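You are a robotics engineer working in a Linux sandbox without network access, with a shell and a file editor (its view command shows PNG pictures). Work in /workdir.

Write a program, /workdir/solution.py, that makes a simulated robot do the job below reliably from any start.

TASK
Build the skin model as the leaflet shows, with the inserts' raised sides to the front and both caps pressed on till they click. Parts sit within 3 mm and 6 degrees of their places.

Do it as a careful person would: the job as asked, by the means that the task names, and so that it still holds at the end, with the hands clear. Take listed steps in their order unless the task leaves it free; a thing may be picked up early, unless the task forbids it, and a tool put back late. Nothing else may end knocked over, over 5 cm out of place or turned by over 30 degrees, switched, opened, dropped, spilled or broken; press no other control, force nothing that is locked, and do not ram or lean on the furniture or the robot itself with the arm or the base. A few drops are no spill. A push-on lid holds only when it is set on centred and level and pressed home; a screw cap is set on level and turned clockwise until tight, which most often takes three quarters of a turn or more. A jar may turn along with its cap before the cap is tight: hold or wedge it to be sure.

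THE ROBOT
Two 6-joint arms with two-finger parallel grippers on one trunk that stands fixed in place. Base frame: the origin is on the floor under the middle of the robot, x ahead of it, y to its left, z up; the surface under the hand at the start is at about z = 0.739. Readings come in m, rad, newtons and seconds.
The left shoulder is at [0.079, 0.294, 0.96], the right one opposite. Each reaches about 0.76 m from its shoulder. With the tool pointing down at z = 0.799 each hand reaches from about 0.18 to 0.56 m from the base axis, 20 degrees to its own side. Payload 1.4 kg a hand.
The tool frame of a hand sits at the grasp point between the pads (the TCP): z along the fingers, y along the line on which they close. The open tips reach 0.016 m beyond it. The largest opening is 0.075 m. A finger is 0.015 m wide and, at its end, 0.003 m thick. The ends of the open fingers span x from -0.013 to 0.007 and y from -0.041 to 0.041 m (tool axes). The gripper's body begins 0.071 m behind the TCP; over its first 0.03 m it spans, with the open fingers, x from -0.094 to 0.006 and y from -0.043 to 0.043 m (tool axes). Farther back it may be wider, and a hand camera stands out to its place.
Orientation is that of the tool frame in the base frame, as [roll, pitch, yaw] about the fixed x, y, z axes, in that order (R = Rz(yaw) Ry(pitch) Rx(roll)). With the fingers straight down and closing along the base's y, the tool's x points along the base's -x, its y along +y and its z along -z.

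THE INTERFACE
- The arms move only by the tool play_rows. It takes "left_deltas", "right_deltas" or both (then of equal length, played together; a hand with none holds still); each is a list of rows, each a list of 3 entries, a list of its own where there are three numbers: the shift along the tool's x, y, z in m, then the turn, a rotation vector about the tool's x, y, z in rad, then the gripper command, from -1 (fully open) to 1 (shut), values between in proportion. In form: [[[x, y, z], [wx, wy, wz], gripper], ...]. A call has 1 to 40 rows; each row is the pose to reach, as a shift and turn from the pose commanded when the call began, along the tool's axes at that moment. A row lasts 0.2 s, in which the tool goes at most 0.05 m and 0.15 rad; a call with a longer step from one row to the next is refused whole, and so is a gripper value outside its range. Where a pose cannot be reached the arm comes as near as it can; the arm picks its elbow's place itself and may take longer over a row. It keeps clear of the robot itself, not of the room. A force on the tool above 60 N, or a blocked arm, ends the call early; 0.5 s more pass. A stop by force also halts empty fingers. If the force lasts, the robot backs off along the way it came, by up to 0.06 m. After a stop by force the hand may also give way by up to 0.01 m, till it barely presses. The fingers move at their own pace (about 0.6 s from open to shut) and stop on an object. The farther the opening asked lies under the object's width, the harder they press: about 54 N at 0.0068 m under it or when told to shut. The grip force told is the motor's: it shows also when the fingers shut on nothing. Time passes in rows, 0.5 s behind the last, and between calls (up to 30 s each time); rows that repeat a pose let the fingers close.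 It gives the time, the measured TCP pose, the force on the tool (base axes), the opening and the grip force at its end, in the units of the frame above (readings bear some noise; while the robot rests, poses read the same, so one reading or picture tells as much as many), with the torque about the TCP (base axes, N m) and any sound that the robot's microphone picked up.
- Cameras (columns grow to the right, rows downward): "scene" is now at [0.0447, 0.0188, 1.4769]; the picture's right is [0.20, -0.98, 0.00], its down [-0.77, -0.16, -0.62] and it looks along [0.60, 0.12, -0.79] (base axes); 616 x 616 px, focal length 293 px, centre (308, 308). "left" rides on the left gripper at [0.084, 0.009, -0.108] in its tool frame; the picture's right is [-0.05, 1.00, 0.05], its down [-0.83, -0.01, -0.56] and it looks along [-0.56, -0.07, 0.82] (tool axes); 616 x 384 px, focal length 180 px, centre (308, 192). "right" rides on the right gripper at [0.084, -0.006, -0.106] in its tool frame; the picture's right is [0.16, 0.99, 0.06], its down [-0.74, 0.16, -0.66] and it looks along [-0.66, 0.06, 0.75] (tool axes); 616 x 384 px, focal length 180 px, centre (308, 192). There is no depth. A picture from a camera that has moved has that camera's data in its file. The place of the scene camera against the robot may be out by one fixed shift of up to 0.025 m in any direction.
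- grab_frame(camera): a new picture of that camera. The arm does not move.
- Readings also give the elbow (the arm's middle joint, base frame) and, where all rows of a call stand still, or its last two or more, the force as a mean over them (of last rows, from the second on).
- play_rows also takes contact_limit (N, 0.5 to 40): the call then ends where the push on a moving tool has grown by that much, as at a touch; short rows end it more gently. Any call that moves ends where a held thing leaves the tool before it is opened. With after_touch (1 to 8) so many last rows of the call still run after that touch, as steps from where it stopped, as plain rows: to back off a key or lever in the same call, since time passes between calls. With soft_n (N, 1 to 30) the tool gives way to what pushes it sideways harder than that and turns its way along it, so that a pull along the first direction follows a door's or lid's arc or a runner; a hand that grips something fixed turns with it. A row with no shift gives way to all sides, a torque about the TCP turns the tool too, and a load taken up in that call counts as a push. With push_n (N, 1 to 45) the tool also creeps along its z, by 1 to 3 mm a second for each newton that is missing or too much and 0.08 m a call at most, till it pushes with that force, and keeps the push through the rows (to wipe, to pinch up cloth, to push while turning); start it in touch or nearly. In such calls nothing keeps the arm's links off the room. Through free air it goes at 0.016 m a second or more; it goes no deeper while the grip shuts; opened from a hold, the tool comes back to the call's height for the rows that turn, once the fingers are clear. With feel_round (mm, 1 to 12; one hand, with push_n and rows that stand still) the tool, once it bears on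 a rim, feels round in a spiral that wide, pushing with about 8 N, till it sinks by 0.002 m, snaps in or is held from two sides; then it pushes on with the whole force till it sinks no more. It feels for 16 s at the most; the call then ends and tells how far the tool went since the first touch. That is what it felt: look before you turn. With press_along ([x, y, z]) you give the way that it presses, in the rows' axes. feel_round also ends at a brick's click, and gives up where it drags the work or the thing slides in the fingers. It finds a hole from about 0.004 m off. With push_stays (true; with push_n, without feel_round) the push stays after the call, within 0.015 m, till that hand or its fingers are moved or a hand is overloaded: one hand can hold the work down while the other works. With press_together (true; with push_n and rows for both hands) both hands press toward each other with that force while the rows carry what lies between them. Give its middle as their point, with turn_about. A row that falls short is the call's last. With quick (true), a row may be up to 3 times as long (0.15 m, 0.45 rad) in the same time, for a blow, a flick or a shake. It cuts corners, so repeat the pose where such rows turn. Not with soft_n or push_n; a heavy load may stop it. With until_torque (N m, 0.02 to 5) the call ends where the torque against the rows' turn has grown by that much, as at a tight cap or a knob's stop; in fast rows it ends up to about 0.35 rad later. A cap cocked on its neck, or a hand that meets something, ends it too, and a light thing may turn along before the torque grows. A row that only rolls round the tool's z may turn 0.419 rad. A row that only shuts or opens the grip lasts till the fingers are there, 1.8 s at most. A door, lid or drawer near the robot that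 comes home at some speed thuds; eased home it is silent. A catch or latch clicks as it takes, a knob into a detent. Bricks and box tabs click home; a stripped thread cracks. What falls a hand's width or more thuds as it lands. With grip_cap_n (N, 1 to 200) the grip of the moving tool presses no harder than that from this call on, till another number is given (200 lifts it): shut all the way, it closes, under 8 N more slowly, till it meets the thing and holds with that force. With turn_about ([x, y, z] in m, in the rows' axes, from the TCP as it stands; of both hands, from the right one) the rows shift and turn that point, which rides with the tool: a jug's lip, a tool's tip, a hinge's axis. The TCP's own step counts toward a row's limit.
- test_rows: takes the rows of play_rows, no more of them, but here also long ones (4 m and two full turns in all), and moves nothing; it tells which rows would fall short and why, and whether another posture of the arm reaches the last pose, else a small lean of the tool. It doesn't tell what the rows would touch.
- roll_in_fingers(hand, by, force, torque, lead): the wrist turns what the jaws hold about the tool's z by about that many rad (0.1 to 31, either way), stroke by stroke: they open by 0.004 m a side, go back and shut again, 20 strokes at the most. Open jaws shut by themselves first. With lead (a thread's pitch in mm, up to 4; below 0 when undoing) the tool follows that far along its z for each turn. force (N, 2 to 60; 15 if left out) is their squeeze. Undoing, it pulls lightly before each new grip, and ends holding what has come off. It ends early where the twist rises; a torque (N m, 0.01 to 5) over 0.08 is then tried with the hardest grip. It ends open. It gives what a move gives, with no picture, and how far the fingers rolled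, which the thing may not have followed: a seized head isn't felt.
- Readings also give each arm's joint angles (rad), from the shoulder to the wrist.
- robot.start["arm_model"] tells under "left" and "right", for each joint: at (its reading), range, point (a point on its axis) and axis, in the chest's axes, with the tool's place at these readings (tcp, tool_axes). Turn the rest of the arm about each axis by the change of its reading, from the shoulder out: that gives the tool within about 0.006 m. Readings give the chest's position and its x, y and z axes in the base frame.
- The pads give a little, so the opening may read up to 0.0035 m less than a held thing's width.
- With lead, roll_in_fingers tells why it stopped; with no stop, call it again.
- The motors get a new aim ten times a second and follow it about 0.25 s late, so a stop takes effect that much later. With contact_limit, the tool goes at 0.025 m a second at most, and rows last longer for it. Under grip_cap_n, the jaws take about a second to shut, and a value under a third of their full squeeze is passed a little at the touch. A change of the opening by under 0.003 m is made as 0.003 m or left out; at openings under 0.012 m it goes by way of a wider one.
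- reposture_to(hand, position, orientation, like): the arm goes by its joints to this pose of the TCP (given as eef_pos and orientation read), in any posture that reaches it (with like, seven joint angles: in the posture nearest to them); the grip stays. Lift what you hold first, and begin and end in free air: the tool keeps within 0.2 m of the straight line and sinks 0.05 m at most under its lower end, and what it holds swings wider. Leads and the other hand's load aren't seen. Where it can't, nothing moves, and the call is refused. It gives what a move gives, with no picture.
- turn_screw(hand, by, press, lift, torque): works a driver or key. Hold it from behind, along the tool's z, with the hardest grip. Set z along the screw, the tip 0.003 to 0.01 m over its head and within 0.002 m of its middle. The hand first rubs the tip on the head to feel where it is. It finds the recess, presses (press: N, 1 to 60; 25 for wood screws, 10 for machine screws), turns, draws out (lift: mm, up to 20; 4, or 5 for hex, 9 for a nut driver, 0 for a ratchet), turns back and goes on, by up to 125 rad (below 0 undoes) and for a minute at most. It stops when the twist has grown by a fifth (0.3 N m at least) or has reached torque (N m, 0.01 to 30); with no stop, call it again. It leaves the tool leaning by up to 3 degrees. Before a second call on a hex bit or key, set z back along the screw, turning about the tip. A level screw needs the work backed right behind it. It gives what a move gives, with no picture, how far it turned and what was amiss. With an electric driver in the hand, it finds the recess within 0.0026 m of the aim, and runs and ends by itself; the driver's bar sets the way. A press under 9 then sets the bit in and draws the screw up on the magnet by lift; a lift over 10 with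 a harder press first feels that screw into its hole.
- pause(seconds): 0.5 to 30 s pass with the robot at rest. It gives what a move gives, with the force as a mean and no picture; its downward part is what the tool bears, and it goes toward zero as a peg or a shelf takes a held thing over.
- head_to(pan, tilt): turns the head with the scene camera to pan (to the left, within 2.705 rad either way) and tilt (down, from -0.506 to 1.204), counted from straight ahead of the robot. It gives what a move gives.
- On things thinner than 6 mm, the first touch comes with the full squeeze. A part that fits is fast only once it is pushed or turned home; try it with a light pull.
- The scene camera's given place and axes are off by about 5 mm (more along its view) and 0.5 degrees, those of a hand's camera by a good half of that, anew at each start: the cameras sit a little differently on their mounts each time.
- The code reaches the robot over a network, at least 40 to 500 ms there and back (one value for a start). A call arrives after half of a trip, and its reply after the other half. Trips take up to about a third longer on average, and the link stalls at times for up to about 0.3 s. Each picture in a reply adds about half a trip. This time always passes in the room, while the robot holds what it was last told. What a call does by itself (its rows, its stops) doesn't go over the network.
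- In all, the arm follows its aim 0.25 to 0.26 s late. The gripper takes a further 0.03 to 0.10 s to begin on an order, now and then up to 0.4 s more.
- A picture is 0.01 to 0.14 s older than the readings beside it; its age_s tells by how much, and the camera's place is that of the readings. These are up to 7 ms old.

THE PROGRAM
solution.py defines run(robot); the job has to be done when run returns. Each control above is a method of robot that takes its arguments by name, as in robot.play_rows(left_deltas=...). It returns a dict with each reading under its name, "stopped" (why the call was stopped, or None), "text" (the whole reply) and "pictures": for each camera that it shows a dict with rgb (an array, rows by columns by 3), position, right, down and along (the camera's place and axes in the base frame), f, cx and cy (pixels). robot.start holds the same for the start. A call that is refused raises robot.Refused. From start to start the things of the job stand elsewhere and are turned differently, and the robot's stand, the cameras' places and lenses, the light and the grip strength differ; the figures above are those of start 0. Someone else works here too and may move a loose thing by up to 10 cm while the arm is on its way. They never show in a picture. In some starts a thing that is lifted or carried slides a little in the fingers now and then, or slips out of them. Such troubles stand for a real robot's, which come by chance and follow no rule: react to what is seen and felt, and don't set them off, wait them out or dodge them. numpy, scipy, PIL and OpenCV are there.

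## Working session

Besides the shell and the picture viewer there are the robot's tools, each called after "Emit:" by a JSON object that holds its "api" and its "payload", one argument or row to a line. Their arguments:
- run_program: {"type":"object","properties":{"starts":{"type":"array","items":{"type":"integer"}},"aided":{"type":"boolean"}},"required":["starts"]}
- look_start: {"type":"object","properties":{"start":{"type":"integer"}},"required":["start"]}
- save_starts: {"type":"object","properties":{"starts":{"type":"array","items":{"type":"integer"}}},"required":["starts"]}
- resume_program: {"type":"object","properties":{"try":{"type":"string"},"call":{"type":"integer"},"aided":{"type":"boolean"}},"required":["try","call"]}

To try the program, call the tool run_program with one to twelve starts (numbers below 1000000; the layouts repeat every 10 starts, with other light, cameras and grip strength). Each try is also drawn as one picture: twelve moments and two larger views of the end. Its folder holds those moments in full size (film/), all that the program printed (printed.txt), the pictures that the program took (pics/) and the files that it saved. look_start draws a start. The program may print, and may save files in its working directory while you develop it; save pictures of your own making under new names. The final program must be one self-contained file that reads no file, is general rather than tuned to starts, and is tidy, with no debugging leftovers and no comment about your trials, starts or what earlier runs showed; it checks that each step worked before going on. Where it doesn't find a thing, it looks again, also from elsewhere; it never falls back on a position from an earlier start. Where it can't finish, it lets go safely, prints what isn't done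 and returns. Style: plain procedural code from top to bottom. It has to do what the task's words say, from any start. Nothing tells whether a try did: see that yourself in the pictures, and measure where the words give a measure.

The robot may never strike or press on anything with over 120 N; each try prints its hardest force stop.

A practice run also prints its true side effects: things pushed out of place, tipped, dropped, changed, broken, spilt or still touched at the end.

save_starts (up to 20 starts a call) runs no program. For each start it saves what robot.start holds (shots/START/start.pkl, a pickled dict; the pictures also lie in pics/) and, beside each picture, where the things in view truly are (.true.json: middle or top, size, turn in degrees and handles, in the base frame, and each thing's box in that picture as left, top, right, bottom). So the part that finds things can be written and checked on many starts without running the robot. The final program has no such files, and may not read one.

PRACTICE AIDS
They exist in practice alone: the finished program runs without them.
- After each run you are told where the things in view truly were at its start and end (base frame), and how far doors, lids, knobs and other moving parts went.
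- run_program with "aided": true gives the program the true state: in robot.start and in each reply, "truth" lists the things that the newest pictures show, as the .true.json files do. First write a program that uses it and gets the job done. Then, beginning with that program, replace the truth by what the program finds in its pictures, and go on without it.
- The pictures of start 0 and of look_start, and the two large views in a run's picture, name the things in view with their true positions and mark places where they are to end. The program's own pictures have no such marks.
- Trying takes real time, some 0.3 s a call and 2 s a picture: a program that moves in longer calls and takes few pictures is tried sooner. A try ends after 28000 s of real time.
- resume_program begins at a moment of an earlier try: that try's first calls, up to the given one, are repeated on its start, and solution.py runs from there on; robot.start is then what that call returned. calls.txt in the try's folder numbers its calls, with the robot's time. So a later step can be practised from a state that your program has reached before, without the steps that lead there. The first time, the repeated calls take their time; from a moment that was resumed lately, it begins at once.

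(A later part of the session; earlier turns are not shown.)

```bash
cd /workdir && cat src/i_handle.py src/j_build.py
```

```text
# ---------------------------------------------------------------- picking up and putting down
# A plan names a hand, its hold (the tool's pose in the part's frame), the opening and the width to be gripped.

def holds(w, hand, name, T):
    """The holds in which a part can be fitted, best first, and the width between the fingers."""
    if name in LAYERS:
        xs, z, pitches = {'muscle': ((16, 28), 4.5, (24, 19)), 'fat': ((4, 20, -14), 6, (14, 22, 7)),
                          'dermis': ((-14, 15), 14, (10, 20, 0)), 'epidermis': ((0, 12, -12, 24), 3, (10, 18, 2))}[name]
        tips, yaws, width = [(x * SIDE[hand], 0, z) for x in xs], [0 if hand == 'left' else 180], 2 * SIZE[name][1]
    elif name in INSERTS:
        tips, yaws, pitches, width = [(0, 0.5, 21)], [90], (18, 25, 10, 32), 2 * SIZE[name][0]
    else:
        yaws = (bearing(hand, T[:3, 3]) - heading(T)) / DEG + np.array([0, 30, -30, 60, -60, 90])
        tips, pitches, width = [(0, 0, 2)], (10, 17, 24, 31), 2 * SIZE[name][0]
    size = MM * scale(w)
    return [pointing(np.array(tip) * size, yaw * DEG, pitch * DEG)
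            for tip, yaw, pitch in product(tips, yaws, pitches)], width * size


def tool_for(w, hand, name, height=None, hold=None):
    """The tool's pose that has the part over its seat."""
    T, hold = seat(w, name, height), inverse(w.local[name]) if hold is None else hold
    if name in CAPS:
        T = T @ turned(z=wrap(bearing(hand, T[:3, 3]) + np.pi - heading(T @ hold)))
    return T @ hold


def workable(w, hand, T, spare=0.):
    """Whether the arm can make its stroke down to this pose."""
    return all(reachable(w, hand, shifted(z=z) @ T, spare) for z in (0, STROKE))


def plan_pick(w, name, T, spare=0., heights=None):
    """A plan by which a part that stands like T can be taken and then fitted."""
    if tilt(T) > 30 * DEG:
        return None
    heights = relief(w, name, 2.5 * MM) if heights is None else heights
    first = nearer_hand(T[:3, 3])
    for hand, twist, slack in product((first, OTHER[first]), np.array([0, 4, -4, 8, -8, 12, -12]) * DEG, (24, 12)):
        poses, width = holds(w, hand, name, T)
        for hold in poses:
            tips = pose(apply(hold, TIP * UP))
            hold = tips @ turned(z=twist) @ inverse(tips) @ hold
            if (workable(w, hand, T @ hold, spare)
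                    and workable(w, hand, tool_for(w, hand, name, mouth(name) + 10, hold), 0.05)
                    and lift_needed(heights, T @ hold, gripper_points(width + slack * MM)) < 2 * MM):
                return hand, hold, width + slack * MM, width + 15 * MM * abs(twist)
    return None


def pick(w, name, hand, hold, opening, width):
    """Takes a part by this plan and lifts it."""
    make_way(w, hand, middle(w, name))
    for _ in range(3):
        aim = where(w, name) @ hold
        travel(w, hand, within_reach(w, hand, shifted(z=32 * MM) @ aim))
        grip(w, hand, opening)
        if not look(w, hand).seen.get(name):
            w.sure.discard(name)
            raise Mishap(f'the {name} is not where it was')
        if norm((where(w, name) @ hold - aim)[:3, 3]) < 6 * MM:
            break
    for _ in range(3):
        come_down(w, hand, where(w, name) @ hold, learn=0.8)
        if norm((where(w, name) @ hold - where(w, hand))[:3, 3]) < 2 * MM:
            break
    grip(w, hand, 0)
    if not -5 * MM < w.opening[hand] - width < 3 * MM:
        grip(w, hand, opening)
        w.sure.discard(name)
        raise Mishap(f'the fingers missed the {name}')
    w.taken_from = where(w, name)
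    T = where(w, name, hand)
    T[1, 3] -= apply(T @ hold, TIP * UP)[1]
    believe(w, name, hand, T, spread(0.5, 0.7))
    unsettle(w, name, 2)
    rise(w, hand, STROKE)


def let_go(w, hand, gap):
    """Opens the fingers by a gap and lifts them clear."""
    grip(w, hand, w.opening[hand] + gap)
    w.lag[hand] = USUAL_LAG
    rise(w, hand, 30 * MM)


def put(w, hand, name, T):
    """Sets the held part down in this pose."""
    make_way(w, hand, T[:3, 3])
    travel(w, hand, shifted(z=(25 if name == 'stand' else 15) * MM) @ T @ inverse(w.local[name]))
    unsettle(w, name, 1)
    look(w, hand)
    goal = T @ inverse(w.local[name])
    come_down(w, hand, shifted(z=8 * MM) @ goal)
    move(w, hand, goal, pace=3 * MM)
    w.lag[hand] = (w.lag[hand] + USUAL_LAG) / 2
    move(w, hand, shifted(z=-2 * MM) @ goal, pace=3 * MM)
    lay(w, name, T, spread((4, 4, 2), (1, 1, 4)))
    let_go(w, hand, 16 * MM)


def tray_distance(w, points):
    """How far points lie outside the space that the parts take up on the trays."""
    return np.min([np.ones(len(points))] + [(np.abs(apply(inverse(T), points))[:, :2] - half).max(1)
                                            for T, half in w.trays], axis=0)


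def handy(T):
    """Whether both hands can work on a stand with this pose."""
    return 0.305 < T[0, 3] < 0.375 and -0.04 < T[1, 3] < 0.1 and abs(wrap(heading(T) + np.pi / 2)) < 10 * DEG


def plan_carry(w, site):
    """A plan by which the stand can be taken by a pin and carried to a site."""
    T, heights = where(w, 'stand'), relief(w, None, 2.5 * MM)
    height = max([80] + [SEAT[name][2] + SIZE[name][2] + 12 for name in LAYERS if w.parent.get(name) == 'stand'])
    first = nearer_hand(T[:3, 3])
    for hand, swing, pitch in product((first, OTHER[first]), (0, -25, 25, -50, 50), (30, 38, 46, 20)):
        pin = np.array([*PINS[hand == 'right'], min(height, PIN_TOP - 2)]) * MM * scale(w)
        ahead = (bearing(hand, apply(T, pin)) - heading(T) + bearing(hand, apply(site, pin)) - heading(site)) / 2
        hold = pointing(pin, ahead + swing * DEG, pitch * DEG) @ shifted(z=TIP / 2)
        if (all(workable(w, hand, shifted(z=z) @ at @ hold, 0.05) for at in (T, site) for z in (0, 0.035))
                and lift_needed(heights, T @ hold, gripper_points(40 * MM)) < 0):
            return hand, hold, 40 * MM, 6 * MM * scale(w)
    return None


def bring_stand(w):
    """Carries the stand by a pin to a free place where both hands can work on it."""
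    for _ in range(3):
        if 'stand' not in w.sure or not handy(where(w, 'stand')):
            locate(w, 'stand')
        T, heights = where(w, 'stand'), relief(w, 'stand', 20 * MM)
        if handy(T):
            return

        def cost(site):
            points = apply(site, SHAPE['stand'].skin * scale(w))
            return (norm(site[:2, 3] - (0.34, 0.02)) + 10 * max(0, 0.06 - tray_distance(w, points).min())
                    + 10 * (heights[cells(points)].max() - table_height(w)))

        site = min((shifted(x, y, table_height(w)) @ turned(z=-np.pi / 2)
                    for x in (0.32, 0.33, 0.34, 0.36) for y in np.arange(-0.02, 0.081, 0.01)), key=cost)
        plan = plan_carry(w, site)
        if plan is None:
            return
        pick(w, 'stand', *plan)
        corner = shifted(y=max(0, 0.8 * (T[1, 3] - site[1, 3]))) @ site
        come_down(w, plan[0], shifted(z=30 * MM) @ T @ inverse(w.local['stand']))
        make_way(w, plan[0], site[:3, 3])
        move(w, plan[0], shifted(z=35 * MM) @ corner @ inverse(w.local['stand']), rising=True)
        put(w, plan[0], 'stand', site)
        locate(w, 'stand')


def pull(w, name, distance):
    """Hooks the open fingertips behind a far layer and draws it toward its front."""
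    T, size = where(w, name), np.array(SIZE[name]) * MM * scale(w)
    hand = nearer_hand(T[:3, 3])
    depth = min(size[2] - 5 * MM, 18 * MM)
    for pitch in np.arange(10, 52, 4) * DEG:
        hook = pointing((0, size[1] + 6 * MM / np.cos(pitch) + depth * np.tan(pitch), size[2] - depth), np.pi / 2, pitch)
        behind = shifted(y=5 * MM) @ hook
        if workable(w, hand, T @ behind, 0.05):
            break
    travel(w, hand, shifted(z=STROKE) @ T @ behind)
    if not look(w, hand).seen.get(name):
        w.sure.discard(name)
        raise Mishap(f'the {name} is not where it was')
    T = where(w, name)
    come_down(w, hand, T @ behind)
    w.lag[hand] = PULLING_LAG
    move(w, hand, T @ shifted(y=-distance) @ hook, pace=6 * MM)
    end = T @ shifted(y=(inverse(T) @ where(w, hand) - hook)[1, 3])
    lay(w, name, end, spread((6, 6, 1), (0.3, 0.3, 5)))
    w.lag[hand] = USUAL_LAG
    move(w, hand, shifted(z=30 * MM) @ end @ shifted(y=5 * MM) @ behind, rising=True)


def fetch(w, name):
    """Gets a part into a hand, in a hold with which it can be fitted, unless it is found on its seat."""
    for _ in range(6):
        locate(w, name)
        if w.parent[name] == 'stand':
            return
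        T = where(w, name)
        plan = plan_pick(w, name, T)
        if plan:
            return pick(w, name, *plan)
        pulls = (distance for distance in np.arange(0.005, 0.2, 0.01) if name in LAYERS
                 and plan_pick(w, name, T @ shifted(y=-distance), 0.02, np.zeros(GRID.shape[:2])))
        distance = next(pulls, None)
        if distance:
            pull(w, name, distance + 18 * MM)
    raise Mishap(f'the {name} could not be taken')
# ---------------------------------------------------------------- building

def watch(w, hand, name):
    """Puts a hand beside the stand so that its camera sees the work near the picture's side."""
    side, T = SIDE[hand], where(w, 'stand')
    x = -side * 0.195 + (0.45 * SEAT[name][0] * MM + side * 0.015 if small(name) else 0)
    goal = T @ pointing((x, 0.015, 0.105), np.pi / 2 - side * 15 * DEG, 25 * DEG)
    goal = shifted(z=max(0, lift_needed(relief(w, None, 10 * MM), goal, gripper_points(0)) + 10 * MM)) @ goal
    if norm(goal[:3, 3] - where(w, hand)[:3, 3]) > 12 * MM:
        travel(w, hand, goal)
    if w.grip[hand] < 0.5:
        grip(w, hand, 14 * MM)


def inspect(w, hand, name, doubt):
    """Looks at the held part and the stand with both hands' cameras."""
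    unsettle(w, name, doubt)
    unsettle(w, 'stand', doubt ** 1.5)
    views = [look(w, hand), look(w, OTHER[hand])]
    if not any(view.seen.get(part) for view in views for part in ('stand',) + LAYERS if part != name
               and 'stand' in (part, w.parent.get(part))):
        w.sure.discard('stand')
        raise Mishap('the stand is not where it was')
    if not any(view.seen.get(name) for view in views):
        raise Mishap(f'the {name} has shifted in the fingers')


def line_up(w, hand, name):
    """Brings the held part just over its way in."""
    inspect(w, hand, name, 1)
    for allowed in (1.2, 1.2, 1.5, 1.5, 2, 2.5):
        if not reachable(w, hand, tool_for(w, hand, name, mouth(name) + 6)):
            break
        for learn in (1, 0.6):
            come_down(w, hand, tool_for(w, hand, name, mouth(name) + 6), learn=learn)
        inspect(w, hand, name, 0.2)
        if offset(w, name)[0] < allowed * MM:
            return
    raise Mishap(f'the {name} could not be lined up')


def sunk(w, name):
    """How far a part has gone into what guides it."""
    return (mouth(name) - SEAT[name][2]) * MM * scale(w) - offset(w, name)[1]


def enter(w, hand, name):
    """Strokes down till the part goes in, trying round about the place that was seen."""
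    for attempt in range(12):
        if attempt % 3 == 0:
            line_up(w, hand, name)
        aside = w.random.normal(size=2) * min(0.2 * attempt, 0.8) * MM
        goal = shifted(*aside) @ tool_for(w, hand, name, mouth(name) + 6)
        come_down(w, hand, goal, deeper=(14 if small(name) else 19) * MM)
        if w.clicked or sunk(w, name) > (3 if small(name) else 6) * MM:
            inspect(w, hand, name, 0.6)
            if w.clicked or (sunk(w, name) > 2 * MM and offset(w, name)[0] < 4 * MM):
                return
        come_down(w, hand, goal, learn=0.5)
    raise Mishap(f'the {name} does not go in')


def press(w, hand, name, goal):
    """Presses down on a part by aiming the soft arm ever farther below the goal; on a cap till it clicks."""
    for depth in (8, 16, 24, 32, 42, 54, 68, 84, 100) if name in CAPS else (10, 20):
        clicked = w.clicked
        move(w, hand, shifted(z=-depth * MM) @ goal, pace=4 * MM)
        if clicked or norm((where(w, hand) - goal)[:2, 3]) > 8 * MM or (where(w, hand) - goal)[2, 3] < -4 * MM:
            break
    move(w, hand, shifted(z=max(0, (where(w, hand) - goal)[2, 3])) @ goal)


def fit_in(w, hand, name):
    """Takes the held part to the stand, lowers it into its seat and lets it go."""
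    if SIDE[hand] * (where(w, hand)[1, 3] - middle(w, 'stand')[1]) > 0:
        watch(w, OTHER[hand], name)
    travel(w, hand, within_reach(w, hand, tool_for(w, hand, name, mouth(name) + 22)))
    watch(w, OTHER[hand], name)
    enter(w, hand, name)
    goal = tool_for(w, hand, name)
    if name in CAPS:
        press(w, hand, name, goal)
    else:
        lift = lift_needed(relief(w, name, 0), goal, gripper_points(w.opening[hand] + 4 * MM)) + 2 * MM
        move(w, hand, shifted(z=np.clip(lift, 0, offset(w, name)[1])) @ goal, pace=5 * MM)
    believe(w, name, 'stand', inverse(where(w, 'stand')) @ seat(w, name), spread(1, 1))
    w.sure.discard(name)
    let_go(w, hand, 10 * MM)
    unsettle(w, 'stand', 1)
    if not on_seat(w, look(w, hand), name):
        raise Mishap(f'the {name} is not in its place')


def push_home(w, name):
    """Presses with the fingertips on a part that hangs over its seat or has not clicked."""
    top = apply(seat(w, name), SIZE[name][2] * MM * scale(w) * UP)
    hand = nearer_hand(top)
    yaw = heading(seat(w, name)) + np.pi / 2 if name in INSERTS else bearing(hand, top)
    goal = pointing(top, yaw, 5 * DEG)
    make_way(w, hand, top)
    travel(w, hand, shifted(z=offset(w, name)[1] + 15 * MM) @ goal)
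    grip(w, hand, (7 if name in CAPS else 13) * MM)
    come_down(w, hand, shifted(z=offset(w, name)[1] + 5 * MM) @ goal)
    press(w, hand, name, goal)
    rise(w, hand, 30 * MM)
    locate(w, name)


def home(w, name):
    return w.parent[name] == 'stand' and (w.clicked if name in CAPS else offset(w, name)[1] < 2.5 * MM)


def empty_hands(w):
    """Sets down what the hands hold where it was taken from."""
    for hand in HANDS:
        if held_by(w, hand):
            put(w, hand, held_by(w, hand), w.taken_from)


def step(w, name):
    """Fits one part, with fresh tries after a mishap; tells whether it is in its place."""
    w.clicked = False
    for attempt in range(10):
        try:
            if attempt % 2 == 0 or 'stand' not in w.sure or not holder(w, name):
                empty_hands(w)
                bring_stand(w)
                fetch(w, name)
            if holder(w, name):
                w.clicked = False
                fit_in(w, holder(w, name), name)
            if not home(w, name):
                push_home(w, name)
            if home(w, name):
                w.sure = w.sure - {name} if small(name) else w.sure | {name}
                return True
        except (Mishap, w.robot.Refused) as mishap:
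            print(f'Trying again: {mishap}.')
    return False


def clear_hands(w):
    for action in (empty_hands, empty_hands, lambda w: park(w, 'left'), lambda w: park(w, 'right')):
        try:
            action(w)
        except (Mishap, w.robot.Refused) as mishap:
            print(f'While clearing the hands, {mishap}.')


def build(w, steps):
    while steps and step(w, steps[0]):
        steps = steps[1:]
    clear_hands(w)
    print(f'Not fitted: {", ".join(steps)}.' if steps else 'The skin model is built.')


def run(robot):
    w = new_world(robot)
    take_over_arms(w)
    survey(w)
    build(w, STEPS)
```

```bash
cd /workdir && cat src/a_geom.py src/b_parts.py src/c_arm.py src/d_belief.py
```

```text
"""Builds the skin model: layers onto the stand's pins, inserts into the dermis, caps on top.

One Kalman filter holds the poses of all parts together with the errors of the arms and cameras.
It is fed by fitting the parts' outlines to the pictures. One hand works while the other watches.
"""
from itertools import product
from types import SimpleNamespace

import cv2
import numpy as np
from scipy.spatial import ConvexHull
from scipy.spatial.transform import Rotation

MM = 0.001
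DEG = np.pi / 180
UP = np.array([0., 0, 1])
HANDS = ('left', 'right')
OTHER = {'left': 'right', 'right': 'left'}
SIDE = {'left': 1, 'right': -1}


class Mishap(Exception):
    """A step did not work out."""


# ---------------------------------------------------------------- poses (4 x 4 matrices)

def turn(vector):
    return cv2.Rodrigues(np.array(vector, float))[0]


def pose(place=(0, 0, 0), rotation=np.eye(3)):
    T = np.eye(4)
    T[:3, :3], T[:3, 3] = rotation, place
    return T


def shifted(x=0., y=0., z=0.):
    return pose((x, y, z))


def turned(x=0., y=0., z=0.):
    return pose(rotation=turn((x, y, z)))


def inverse(T):
    return pose(-T[:3, :3].T @ T[:3, 3], T[:3, :3].T)


def from_six(six):
    return pose(six[:3], turn(six[3:6]))


def to_six(T):
    return np.r_[T[:3, 3], Rotation.from_matrix(T[:3, :3]).as_rotvec()]


def apply(T, points):
    return np.asarray(points) @ T[:3, :3].T + T[:3, 3]


def adjoint(T):
    R, (x, y, z) = T[:3, :3], T[:3, 3]
    A = np.zeros((6, 6))
    A[:3, :3], A[3:, 3:], A[:3, 3:] = R, R, np.array([[0, -z, y], [z, 0, -x], [-y, x, 0]]) @ R
    return A


def norm(vectors):
    return np.linalg.norm(vectors, axis=-1)


def unit(vectors):
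    return vectors / np.maximum(norm(vectors), 1e-12)[..., None]


def heading(T):
    return np.arctan2(T[1, 0], T[0, 0])


def tilt(T):
    return np.arccos(np.clip(T[2, 2], -1, 1))


def wrap(angle):
    return (angle + np.pi) % (2 * np.pi) - np.pi


def ramp(values):
    return np.clip(values, 0, 1)
# ---------------------------------------------------------------- the kit
# Measures are in mm at the kit's nominal size. A part's frame sits in the middle of its underside,
# with x to the right as seen from the front, y to the back and z up.

LAYERS = ('muscle', 'fat', 'dermis', 'epidermis')
HAIRS = ('right hair', 'left hair')
INSERTS = ('nerve ending', 'sweat gland', 'oil gland') + HAIRS
CAPS = ('mole', 'pimple')
PARTS = ('stand',) + LAYERS + CAPS + INSERTS
STEPS = LAYERS[:3] + INSERTS + LAYERS[3:] + CAPS

PINS = ((-45, 12), (45, 12))
PIN_TOP = 132
HAIR_TOP = 82
SEAT = {'muscle': (0, 0, 19.8), 'fat': (0, 0, 37.8), 'dermis': (0, 0, 67.8), 'epidermis': (0, 0, 109.8),
        'left hair': (-60, -15.8, 71.8), 'oil gland': (-30, -15.8, 71.8), 'sweat gland': (0, -15.8, 71.8),
        'right hair': (30, -15.8, 71.8), 'nerve ending': (60, -15.8, 71.8),
        'mole': (-45, 12, 123.8), 'pimple': (45, 12, 123.8)}
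# Half length, half depth, height.
SIZE = {'stand': (110, 60, 19.8), 'muscle': (80, 26, 18), 'fat': (80, 26, 30), 'dermis': (80, 26, 42),
        'epidermis': (80, 26, 14), **dict.fromkeys(INSERTS, (10.8, 6.35, 37.2)),
        **dict.fromkeys(CAPS, (10.75, 10.75, 15.5))}
# Hue and its spread, then the ranges of saturation and of brightness.
COLOUR = {'stand': (203, 180, 0, 1, 0, 0.45), 'muscle': (0, 16, 0.42, 1, 0.25, 1), 'fat': (52, 13, 0.35, 1, 0.3, 1),
          'dermis': (-2, 20, 0.14, 0.52, 0.25, 1), 'epidermis': (29, 12, 0.22, 0.68, 0.3, 1),
          'oil gland': (25, 16, 0.42, 1, 0.25, 1), 'sweat gland': (213, 22, 0.36, 1, 0.3, 1),
          'nerve ending': (125, 35, 0.28, 1, 0.2, 1), **dict.fromkeys(HAIRS, (35, 22, 0.13, 0.36, 0.25, 1)),
          'mole': (12, 25, 0.2, 1, 0, 0.38), 'pimple': (0, 15, 0.42, 1, 0.4, 1), 'fingers': (0, 180, 0, 1, 0, 0.35)}
# Points on a face that are lighter, and points that are darker: they tell which way round a part is.
FRONT = (0, -1, 0)
GLAND = (FRONT, [(-3, -7.3, 9), (3, -7.3, 9), (-8, -6.4, 30), (8, -6.4, 30)],
         [(-8.5, -6.4, 8), (8.5, -6.4, 8), (-5, -6.4, 30), (5, -6.4, 30)])
PATTERN = {'stand': (UP, [(x, -40, 20) for x in range(-60, 61, 10)], [(x, 40, 20) for x in range(-60, 61, 10)]),
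           'oil gland': GLAND, 'sweat gland': GLAND,
           'nerve ending': (FRONT, [(-5.3, -7.3, 28.5), (5.3, -7.3, 28.5), (0, -7.3, 9)],
                            [(-5.3, -6.4, 9), (5.3, -6.4, 9), (8, -6.4, 20)]),
           **dict.fromkeys(HAIRS, (FRONT, [(-7, -6.4, 22), (7, -6.4, 22)], [(0, -7.3, 8), (0, -7.3, 22)])),
           **{name: (UP, [(x, -1, SIZE[name][2]) for x, _ in PINS], [(*pin, SIZE[name][2]) for pin in PINS])
              for name in LAYERS}}


def box(x0, x1, y0, y1, z0, z1):
    return np.array(list(product((x0, x1), (y0, y1), (z0, z1))), float)


def planes(points):
    return np.unique(ConvexHull(points).equations.round(7), axis=0)


def oblong(x, y):
    return [(-x, -y), (x, -y), (x, y), (-x, y)]


def circle(x, y, radius, corners=10):
    angles = np.arange(corners) * 2 * np.pi / corners
    return np.c_[x + radius * np.cos(angles), y + radius * np.sin(angles)]


def walls(plan, height, top=True, bottom=True, upright=True):
    """The edges of a prism, each as its two ends and the normals of its two faces."""
    starts = np.array(plan, float)
    ends = np.roll(starts, -1, 0)
    normals = np.c_[unit((ends - starts)[:, ::-1] * [1, -1]), np.zeros(len(starts))]
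    edges = []
    for k, (p, q) in enumerate(zip(starts, ends)):
        edges += top * [[(*p, height), (*q, height), normals[k], UP]]
        edges += bottom * [[(*p, 0), (*q, 0), normals[k], -UP]]
        edges += upright * [[(*p, 0), (*p, height), normals[k], normals[k - 1]]]
    return edges


def skin(block):
    """Points all over the faces of a block with eight corners."""
    corners = block.reshape(2, 2, 2, 3)
    counts = [int(norm(np.diff(corners, axis=k)).max() / (4.5 * MM)) + 2 for k in range(3)]
    grid = np.array(list(product(*[np.linspace(0, 1, count) for count in counts])))
    grid = grid[((grid == 0) | (grid == 1)).any(1)].T
    return np.einsum('an,bn,cn,abcx->nx', *np.stack([1 - grid, grid], 1), corners)


def make_shape(name):
    """Sharp edges, a rounded hull and upright rods for the cameras; solids and a skin for what is in the way."""
    x, y, height = SIZE[name]
    whole = box(-x, x, -y, y, 0, height)
    edges, hull, rods, solids = walls(oblong(x, y), height), [], [], [whole]
    if name == 'stand':
        ball = [(*p, 4.2 * np.sin(a)) for a in np.linspace(-1.5, 1.5, 9) for p in circle(0, 0, 4.2 * np.cos(a), 16)]
        hull = [corner + p for corner in box(4.2 - x, x - 4.2, 4.2 - y, y - 4.2, 7, height - 4.2) for p in ball]
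        edges, solids = [], [box(2 - x, x - 2, 2 - y, y - 2, 5, height - 2)]
        rods = [(*pin, height + 8, PIN_TOP - 5, 3) for pin in PINS]
    elif name in CAPS:
        rings = [(x, 0)] + [(x * np.cos(a), 7.5 + (height - 7.5) * np.sin(a)) for a in np.linspace(0, 1.5, 7)]
        hull = [(*p, z) for radius, z in rings for p in circle(0, 0, radius, 24)]
        edges, solids = [], [np.array([(*p, z) for r, z in ((10, 1), (10, 8), (6, 13)) for p in circle(0, 0, r)])]
    elif name in HAIRS:
        rods = [(0, 0, height + 2, HAIR_TOP - 7, 2.3)]
    elif name == 'dermis':
        slots = np.arange(-60, 61, 30)
        half = [(9, -y), (9, -22.9), (11.6, -22.9), (11.6, -8.6)]
        front = [(slot + dx, dy) for slot in slots for dx, dy in [(-a, b) for a, b in half] + half[::-1]]
        edges = walls(oblong(x, y)[:1] + front + oblong(x, y)[1:], height, bottom=False, upright=False)
        edges += walls(oblong(x, y), height, top=False)
        edges += [[(slot + 9 * s, -y, 4), (slot + 9 * s, -y, height), FRONT, (-s, 0, 0)]
                  for slot in slots for s in (-1, 1)]
        solids = [box(-x, x, -8.6, y, 0, height), box(-x, x, -y, y, 0, 4)]
        solids += [box(a, b, -y, back, 0, height) for width, back in ((11.6, y), (9, -22.9))
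                   for a, b in zip(np.r_[-x, slots + width], np.r_[slots - width, x])]
    if name in LAYERS:
        holes = [(*pin, 3.8) for pin in PINS] + [(*SEAT[hair][:2], 3.4) for hair in HAIRS if name == 'epidermis']
        for hole in holes:
            edges += walls(circle(*hole)[::-1], height, upright=False)
    posts = [box(a - r, a + r, b - r, b + r, height, top + 6) for a, b, _, top, r in rods]
    return SimpleNamespace(edges=np.array(edges, float).reshape(-1, 4, 3) * np.array([[MM], [MM], [1], [1]]),
                           hull=np.reshape(hull, (-1, 3)) * MM, rods=np.reshape(rods, (-1, 5)) * MM,
                           solids=[planes(solid * MM) for solid in solids], posts=[planes(post * MM) for post in posts],
                           corners=whole * MM, middle=np.array([0, 0, height / 2]) * MM,
                           skin=np.concatenate([skin(block * MM) for block in [whole] + posts]))


SHAPE = {name: make_shape(name) for name in PARTS}

# The gripper in the tool's frame. A finger's sections: x of its back and of its front, thickness, z.
FINGER = ((-7, 6, 2.5, 16), (-28, 7, 7, -15), (-78, 8, 28, -66))
FINGER_BLOCKS = [np.array([(x, y, z) for *xs, thick, z in FINGER[k:k + 2] for x in xs for y in (0, thick)]) * MM
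                 for k in (0, 1)]
# Each block with the share of the opening by which it moves sideways: fingers, body, wrist, camera.
GRIPPER = [(block * [1, side, 1], side / 2) for side in (-1, 1) for block in FINGER_BLOCKS] + [
    (box(-94, 7, -46, 46, -105, -66) * MM, 0), (box(-80, -8, -36, 36, -230, -105) * MM, 0),
    (box(65, 115, -28, 28, -150, -98) * MM, 0)]
GRIPPER_SOLIDS = [(planes(block), share) for block, share in GRIPPER]
GRIPPER_SKIN = [(skin(block), share) for block, share in GRIPPER]
TIP = 16 * MM
WIDEST = 75 * MM
# The outline of the open fingers as their own camera sees it.
FINGER_RIM = np.array([(7, 59.6, -51.5), (7, 44, -14.5), (5, 39.5, 16.5), (-5.8, 37.5, 16.5), (-40.6, 37.5, -34.5)]) * MM
FINGER_FACES = ((0, 1, 0), (0, 1, 0), (-0.3, -0.1, 1), (-1, -0.1, 0.7))
SHAPE['fingers'] = SimpleNamespace(
    edges=np.array([np.array([p, q, out, (0.1, 0, -0.1)]) * [1, side, 1] for side in (-1, 1)
                    for p, q, out in zip(FINGER_RIM, FINGER_RIM[1:], FINGER_FACES)]), hull=[], rods=[])
# ---------------------------------------------------------------- the arms' geometry

SHOULDER = {hand: np.array([0.06, 0.3 * SIDE[hand], 0.96]) for hand in HANDS}
JOINT_POINTS = np.array([(0, 0, 0), (0.02, 0, 0), (0.02, 0, 0.264), (0.265, 0, 0.324),
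                         (0.339, 0, 0.324), (0.339, 0, 0.324)])
JOINT_AXES = np.eye(3)[[2, 1, 1, 1, 2, 0]]
JOINT_LOW = np.array([-2, -1.4, -1.03, -1.5, -1.5, -2.02])
JOINT_HIGH = np.array([2, 2, 1.4, 1.5, 1.5, 2.02])
OVERRUN = np.array([0.02, 0.02, 0.15, 0.02, 0.02, 0.02])
AHEAD = np.array([[0., 0, 1], [0, 1, 0], [-1, 0, 0]])
WRIST_TO_TOOL = np.array([0.044, 0, 0.1663])


def tool_at(hand, joints):
    """The tool's pose at these joint angles, and the twist of each joint."""
    T, twists = pose(SHOULDER[hand]), []
    for point, axis, angle in zip(JOINT_POINTS, JOINT_AXES, joints):
        twists.append(adjoint(T @ pose(point))[:, 3:] @ axis)
        T = T @ pose(point, turn(axis * angle)) @ pose(-point)
    return T @ pose(JOINT_POINTS[-1], AHEAD) @ pose(WRIST_TO_TOOL), np.array(twists).T


def joints_for(hand, T):
    x, y, z = apply(T, -WRIST_TO_TOOL) - SHOULDER[hand]
    swing = np.arctan2(y, x)
    wrist = turn((0, 0, -swing)) @ T[:3, :3] @ AHEAD.T
    droop = np.arctan2(-wrist[2, 0], wrist[0, 0])
    out, up = np.hypot(x, y) - 0.02 - 0.074 * np.cos(droop), z + 0.074 * np.sin(droop)
    upper, fore = 0.264, np.hypot(0.245, 0.06)
    bend = np.arccos(np.clip((out ** 2 + up ** 2 - upper ** 2 - fore ** 2) / (2 * upper * fore), -1, 1))
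    shoulder = np.arctan2(out, up) - np.arctan2(fore * np.sin(bend), upper + fore * np.cos(bend))
    elbow = bend - np.arctan2(0.245, 0.06)
    return np.array([swing, shoulder, elbow, droop - shoulder - elbow,
                     np.arcsin(np.clip(wrist[1, 0], -1, 1)), np.arctan2(-wrist[1, 2], wrist[1, 1])])


def pointing(tips, yaw, pitch):
    """The tool's pose with the fingertips here, facing toward yaw, the fingers tipped forward from straight down."""
    return pose(tips) @ turned(z=yaw) @ turned(y=np.pi - pitch) @ shifted(z=-TIP)
# ---------------------------------------------------------------- what is believed, and how surely
# Frames form a tree. Each has six unknowns; so have each arm's joint errors and the sundries
# (the kit's size, and by how much each camera shifts an edge toward its darker side).

CAMERAS = ('scene camera', 'left camera', 'right camera')
FRAMES = ('table',) + HANDS + CAMERAS + PARTS
NUMBERS = ('left joints', 'right joints', 'sundries')
SLOT = {name: slice(6 * k, 6 * k + 6) for k, name in enumerate(FRAMES + NUMBERS)}
UNKNOWNS = 6 * len(SLOT)


def spread(shift, angle):
    """Standard deviations from mm and degrees, one for all axes or one for each."""
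    return np.r_[np.ones(3) * shift * MM, np.ones(3) * angle * DEG]


ARM_PLAY = spread(1.2, 0.3)


def new_world(robot):
    w = SimpleNamespace(robot=robot, cov=np.zeros((UNKNOWNS, UNKNOWNS)), local={}, parent={}, joints={}, opening={},
                        numbers={name: np.zeros(6) for name in NUMBERS}, random=np.random.default_rng(0), sure=set(),
                        trays=[])
    read(w, robot.start)
    w.numbers['sundries'][:4] = 0.96, 0.2, 0.2, 0.2
    w.cov[SLOT['sundries'], SLOT['sundries']] = np.diag([0.03, 0.15, 0.15, 0.15, 0, 0]) ** 2
    believe(w, 'table', None, shifted(z=0.739), spread((0, 0, 8), 0))
    for hand in HANDS:
        joints = SLOT[hand + ' joints']
        w.cov[joints, joints] = np.diag([0.025, 0.02, 0.025, 0.03, 0.045, 0.055]) ** 2
        believe(w, hand, None, np.eye(4), ARM_PLAY)
        mount = inverse(where(w, hand)) @ camera_pose(robot.start['pictures'][hand])
        believe(w, hand + ' camera', hand, mount, spread(3, 0.35))
    return w


def copy_of(w):
    return SimpleNamespace(**{**vars(w), 'local': dict(w.local), 'parent': dict(w.parent), 'cov': w.cov.copy()})


def read(w, reply):
    for hand in HANDS:
        rotation = Rotation.from_euler('xyz', reply[hand + '_orientation']).as_matrix()
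        w.joints[hand] = joints_for(hand, pose(reply[hand + '_eef_pos'], rotation))
        w.opening[hand] = reply[hand + '_gripper_width']


def camera_pose(picture):
    axes = np.array([picture['right'], picture['down'], picture['along']]).T
    return pose(picture['position'], Rotation.from_matrix(axes).as_matrix())


def scale(w):
    return w.numbers['sundries'][0]


def frame(w, name):
    """A frame's pose in the base frame, and the twist that each unknown gives it."""
    T, J = np.eye(4), np.zeros((6, UNKNOWNS))
    if name in HANDS:
        T, J[:, SLOT[name + ' joints']] = tool_at(name, w.joints[name] + w.numbers[name + ' joints'])
    elif w.parent[name]:
        T, J = frame(w, w.parent[name])
    T = T @ w.local[name]
    J[:, SLOT[name]] = adjoint(T)
    return T, J


def where(w, name, seen_from=None):
    T = frame(w, name)[0]
    return inverse(where(w, seen_from)) @ T if seen_from else T


def relative(w, name, seen_from):
    """One frame's pose in another, and the twist in its own axes that each unknown gives it."""
    (T, J), (base, base_J) = frame(w, name), frame(w, seen_from)
    return inverse(base) @ T, adjoint(inverse(T)) @ (J - base_J)


def loosen(w, name, deviations, about=None):
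    """Makes a pose less sure, along the parent's axes or about a frame given in the parent's."""
    about = pose(w.local[name][:3, 3]) if about is None else about
    A = adjoint(inverse(w.local[name]) @ about) * deviations
    w.cov[SLOT[name], SLOT[name]] += A @ A.T


def believe(w, name, parent, T, deviations, about=None):
    w.parent[name], w.local[name] = parent, T
    w.cov[SLOT[name]] = w.cov[:, SLOT[name]] = 0
    loosen(w, name, deviations, about)


def forget(w, name):
    w.local.pop(name, None)
    w.parent.pop(name, None)


def shake(w, hand, amount):
    """The play in an arm settles anew as it moves."""
    kept, slot = np.exp(-amount), SLOT[hand]
    w.local[hand] = from_six(kept * to_six(w.local[hand]))
    w.cov[slot] *= kept
    w.cov[:, slot] *= kept
    w.cov[slot, slot] += (1 - kept ** 2) * np.diag(ARM_PLAY ** 2)


def nudge(w, change):
    for name in w.local:
        w.local[name] = w.local[name] @ from_six(change[SLOT[name]])
    for name in NUMBERS:
        w.numbers[name] = w.numbers[name] + change[SLOT[name]]


def accept(w, fit):
    """Takes a fitted outline into the belief."""
    gain = w.cov @ np.linalg.solve(fit.before, fit.slopes).T
    change = gain @ fit.change
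    aim = where(w, fit.frame, fit.camera) @ from_six(fit.slopes @ change)
    nudge(w, change)
    for _ in range(2):
        nudge(w, gain[:, :6] @ to_six(inverse(where(w, fit.frame, fit.camera)) @ aim))
    w.cov -= gain @ (fit.before - fit.after) @ gain.T
    w.cov = (w.cov + w.cov.T) / 2


def known(w):
    return [name for name in PARTS if name in w.local and w.parent[name] in w.local]


def held_by(w, hand):
    return next((name for name in known(w) if w.parent[name] == hand), None)


def holder(w, name):
    return w.parent[name] if w.parent.get(name) in HANDS else None


def apart_from(w, name):
    """The known parts other than this one and what rides on it."""
    return [other for other in known(w) if name not in (other, w.parent[other])]


def middle(w, name):
    return apply(where(w, name), SHAPE[name].middle * scale(w))


def table_height(w):
    return w.local['table'][2, 3]
```

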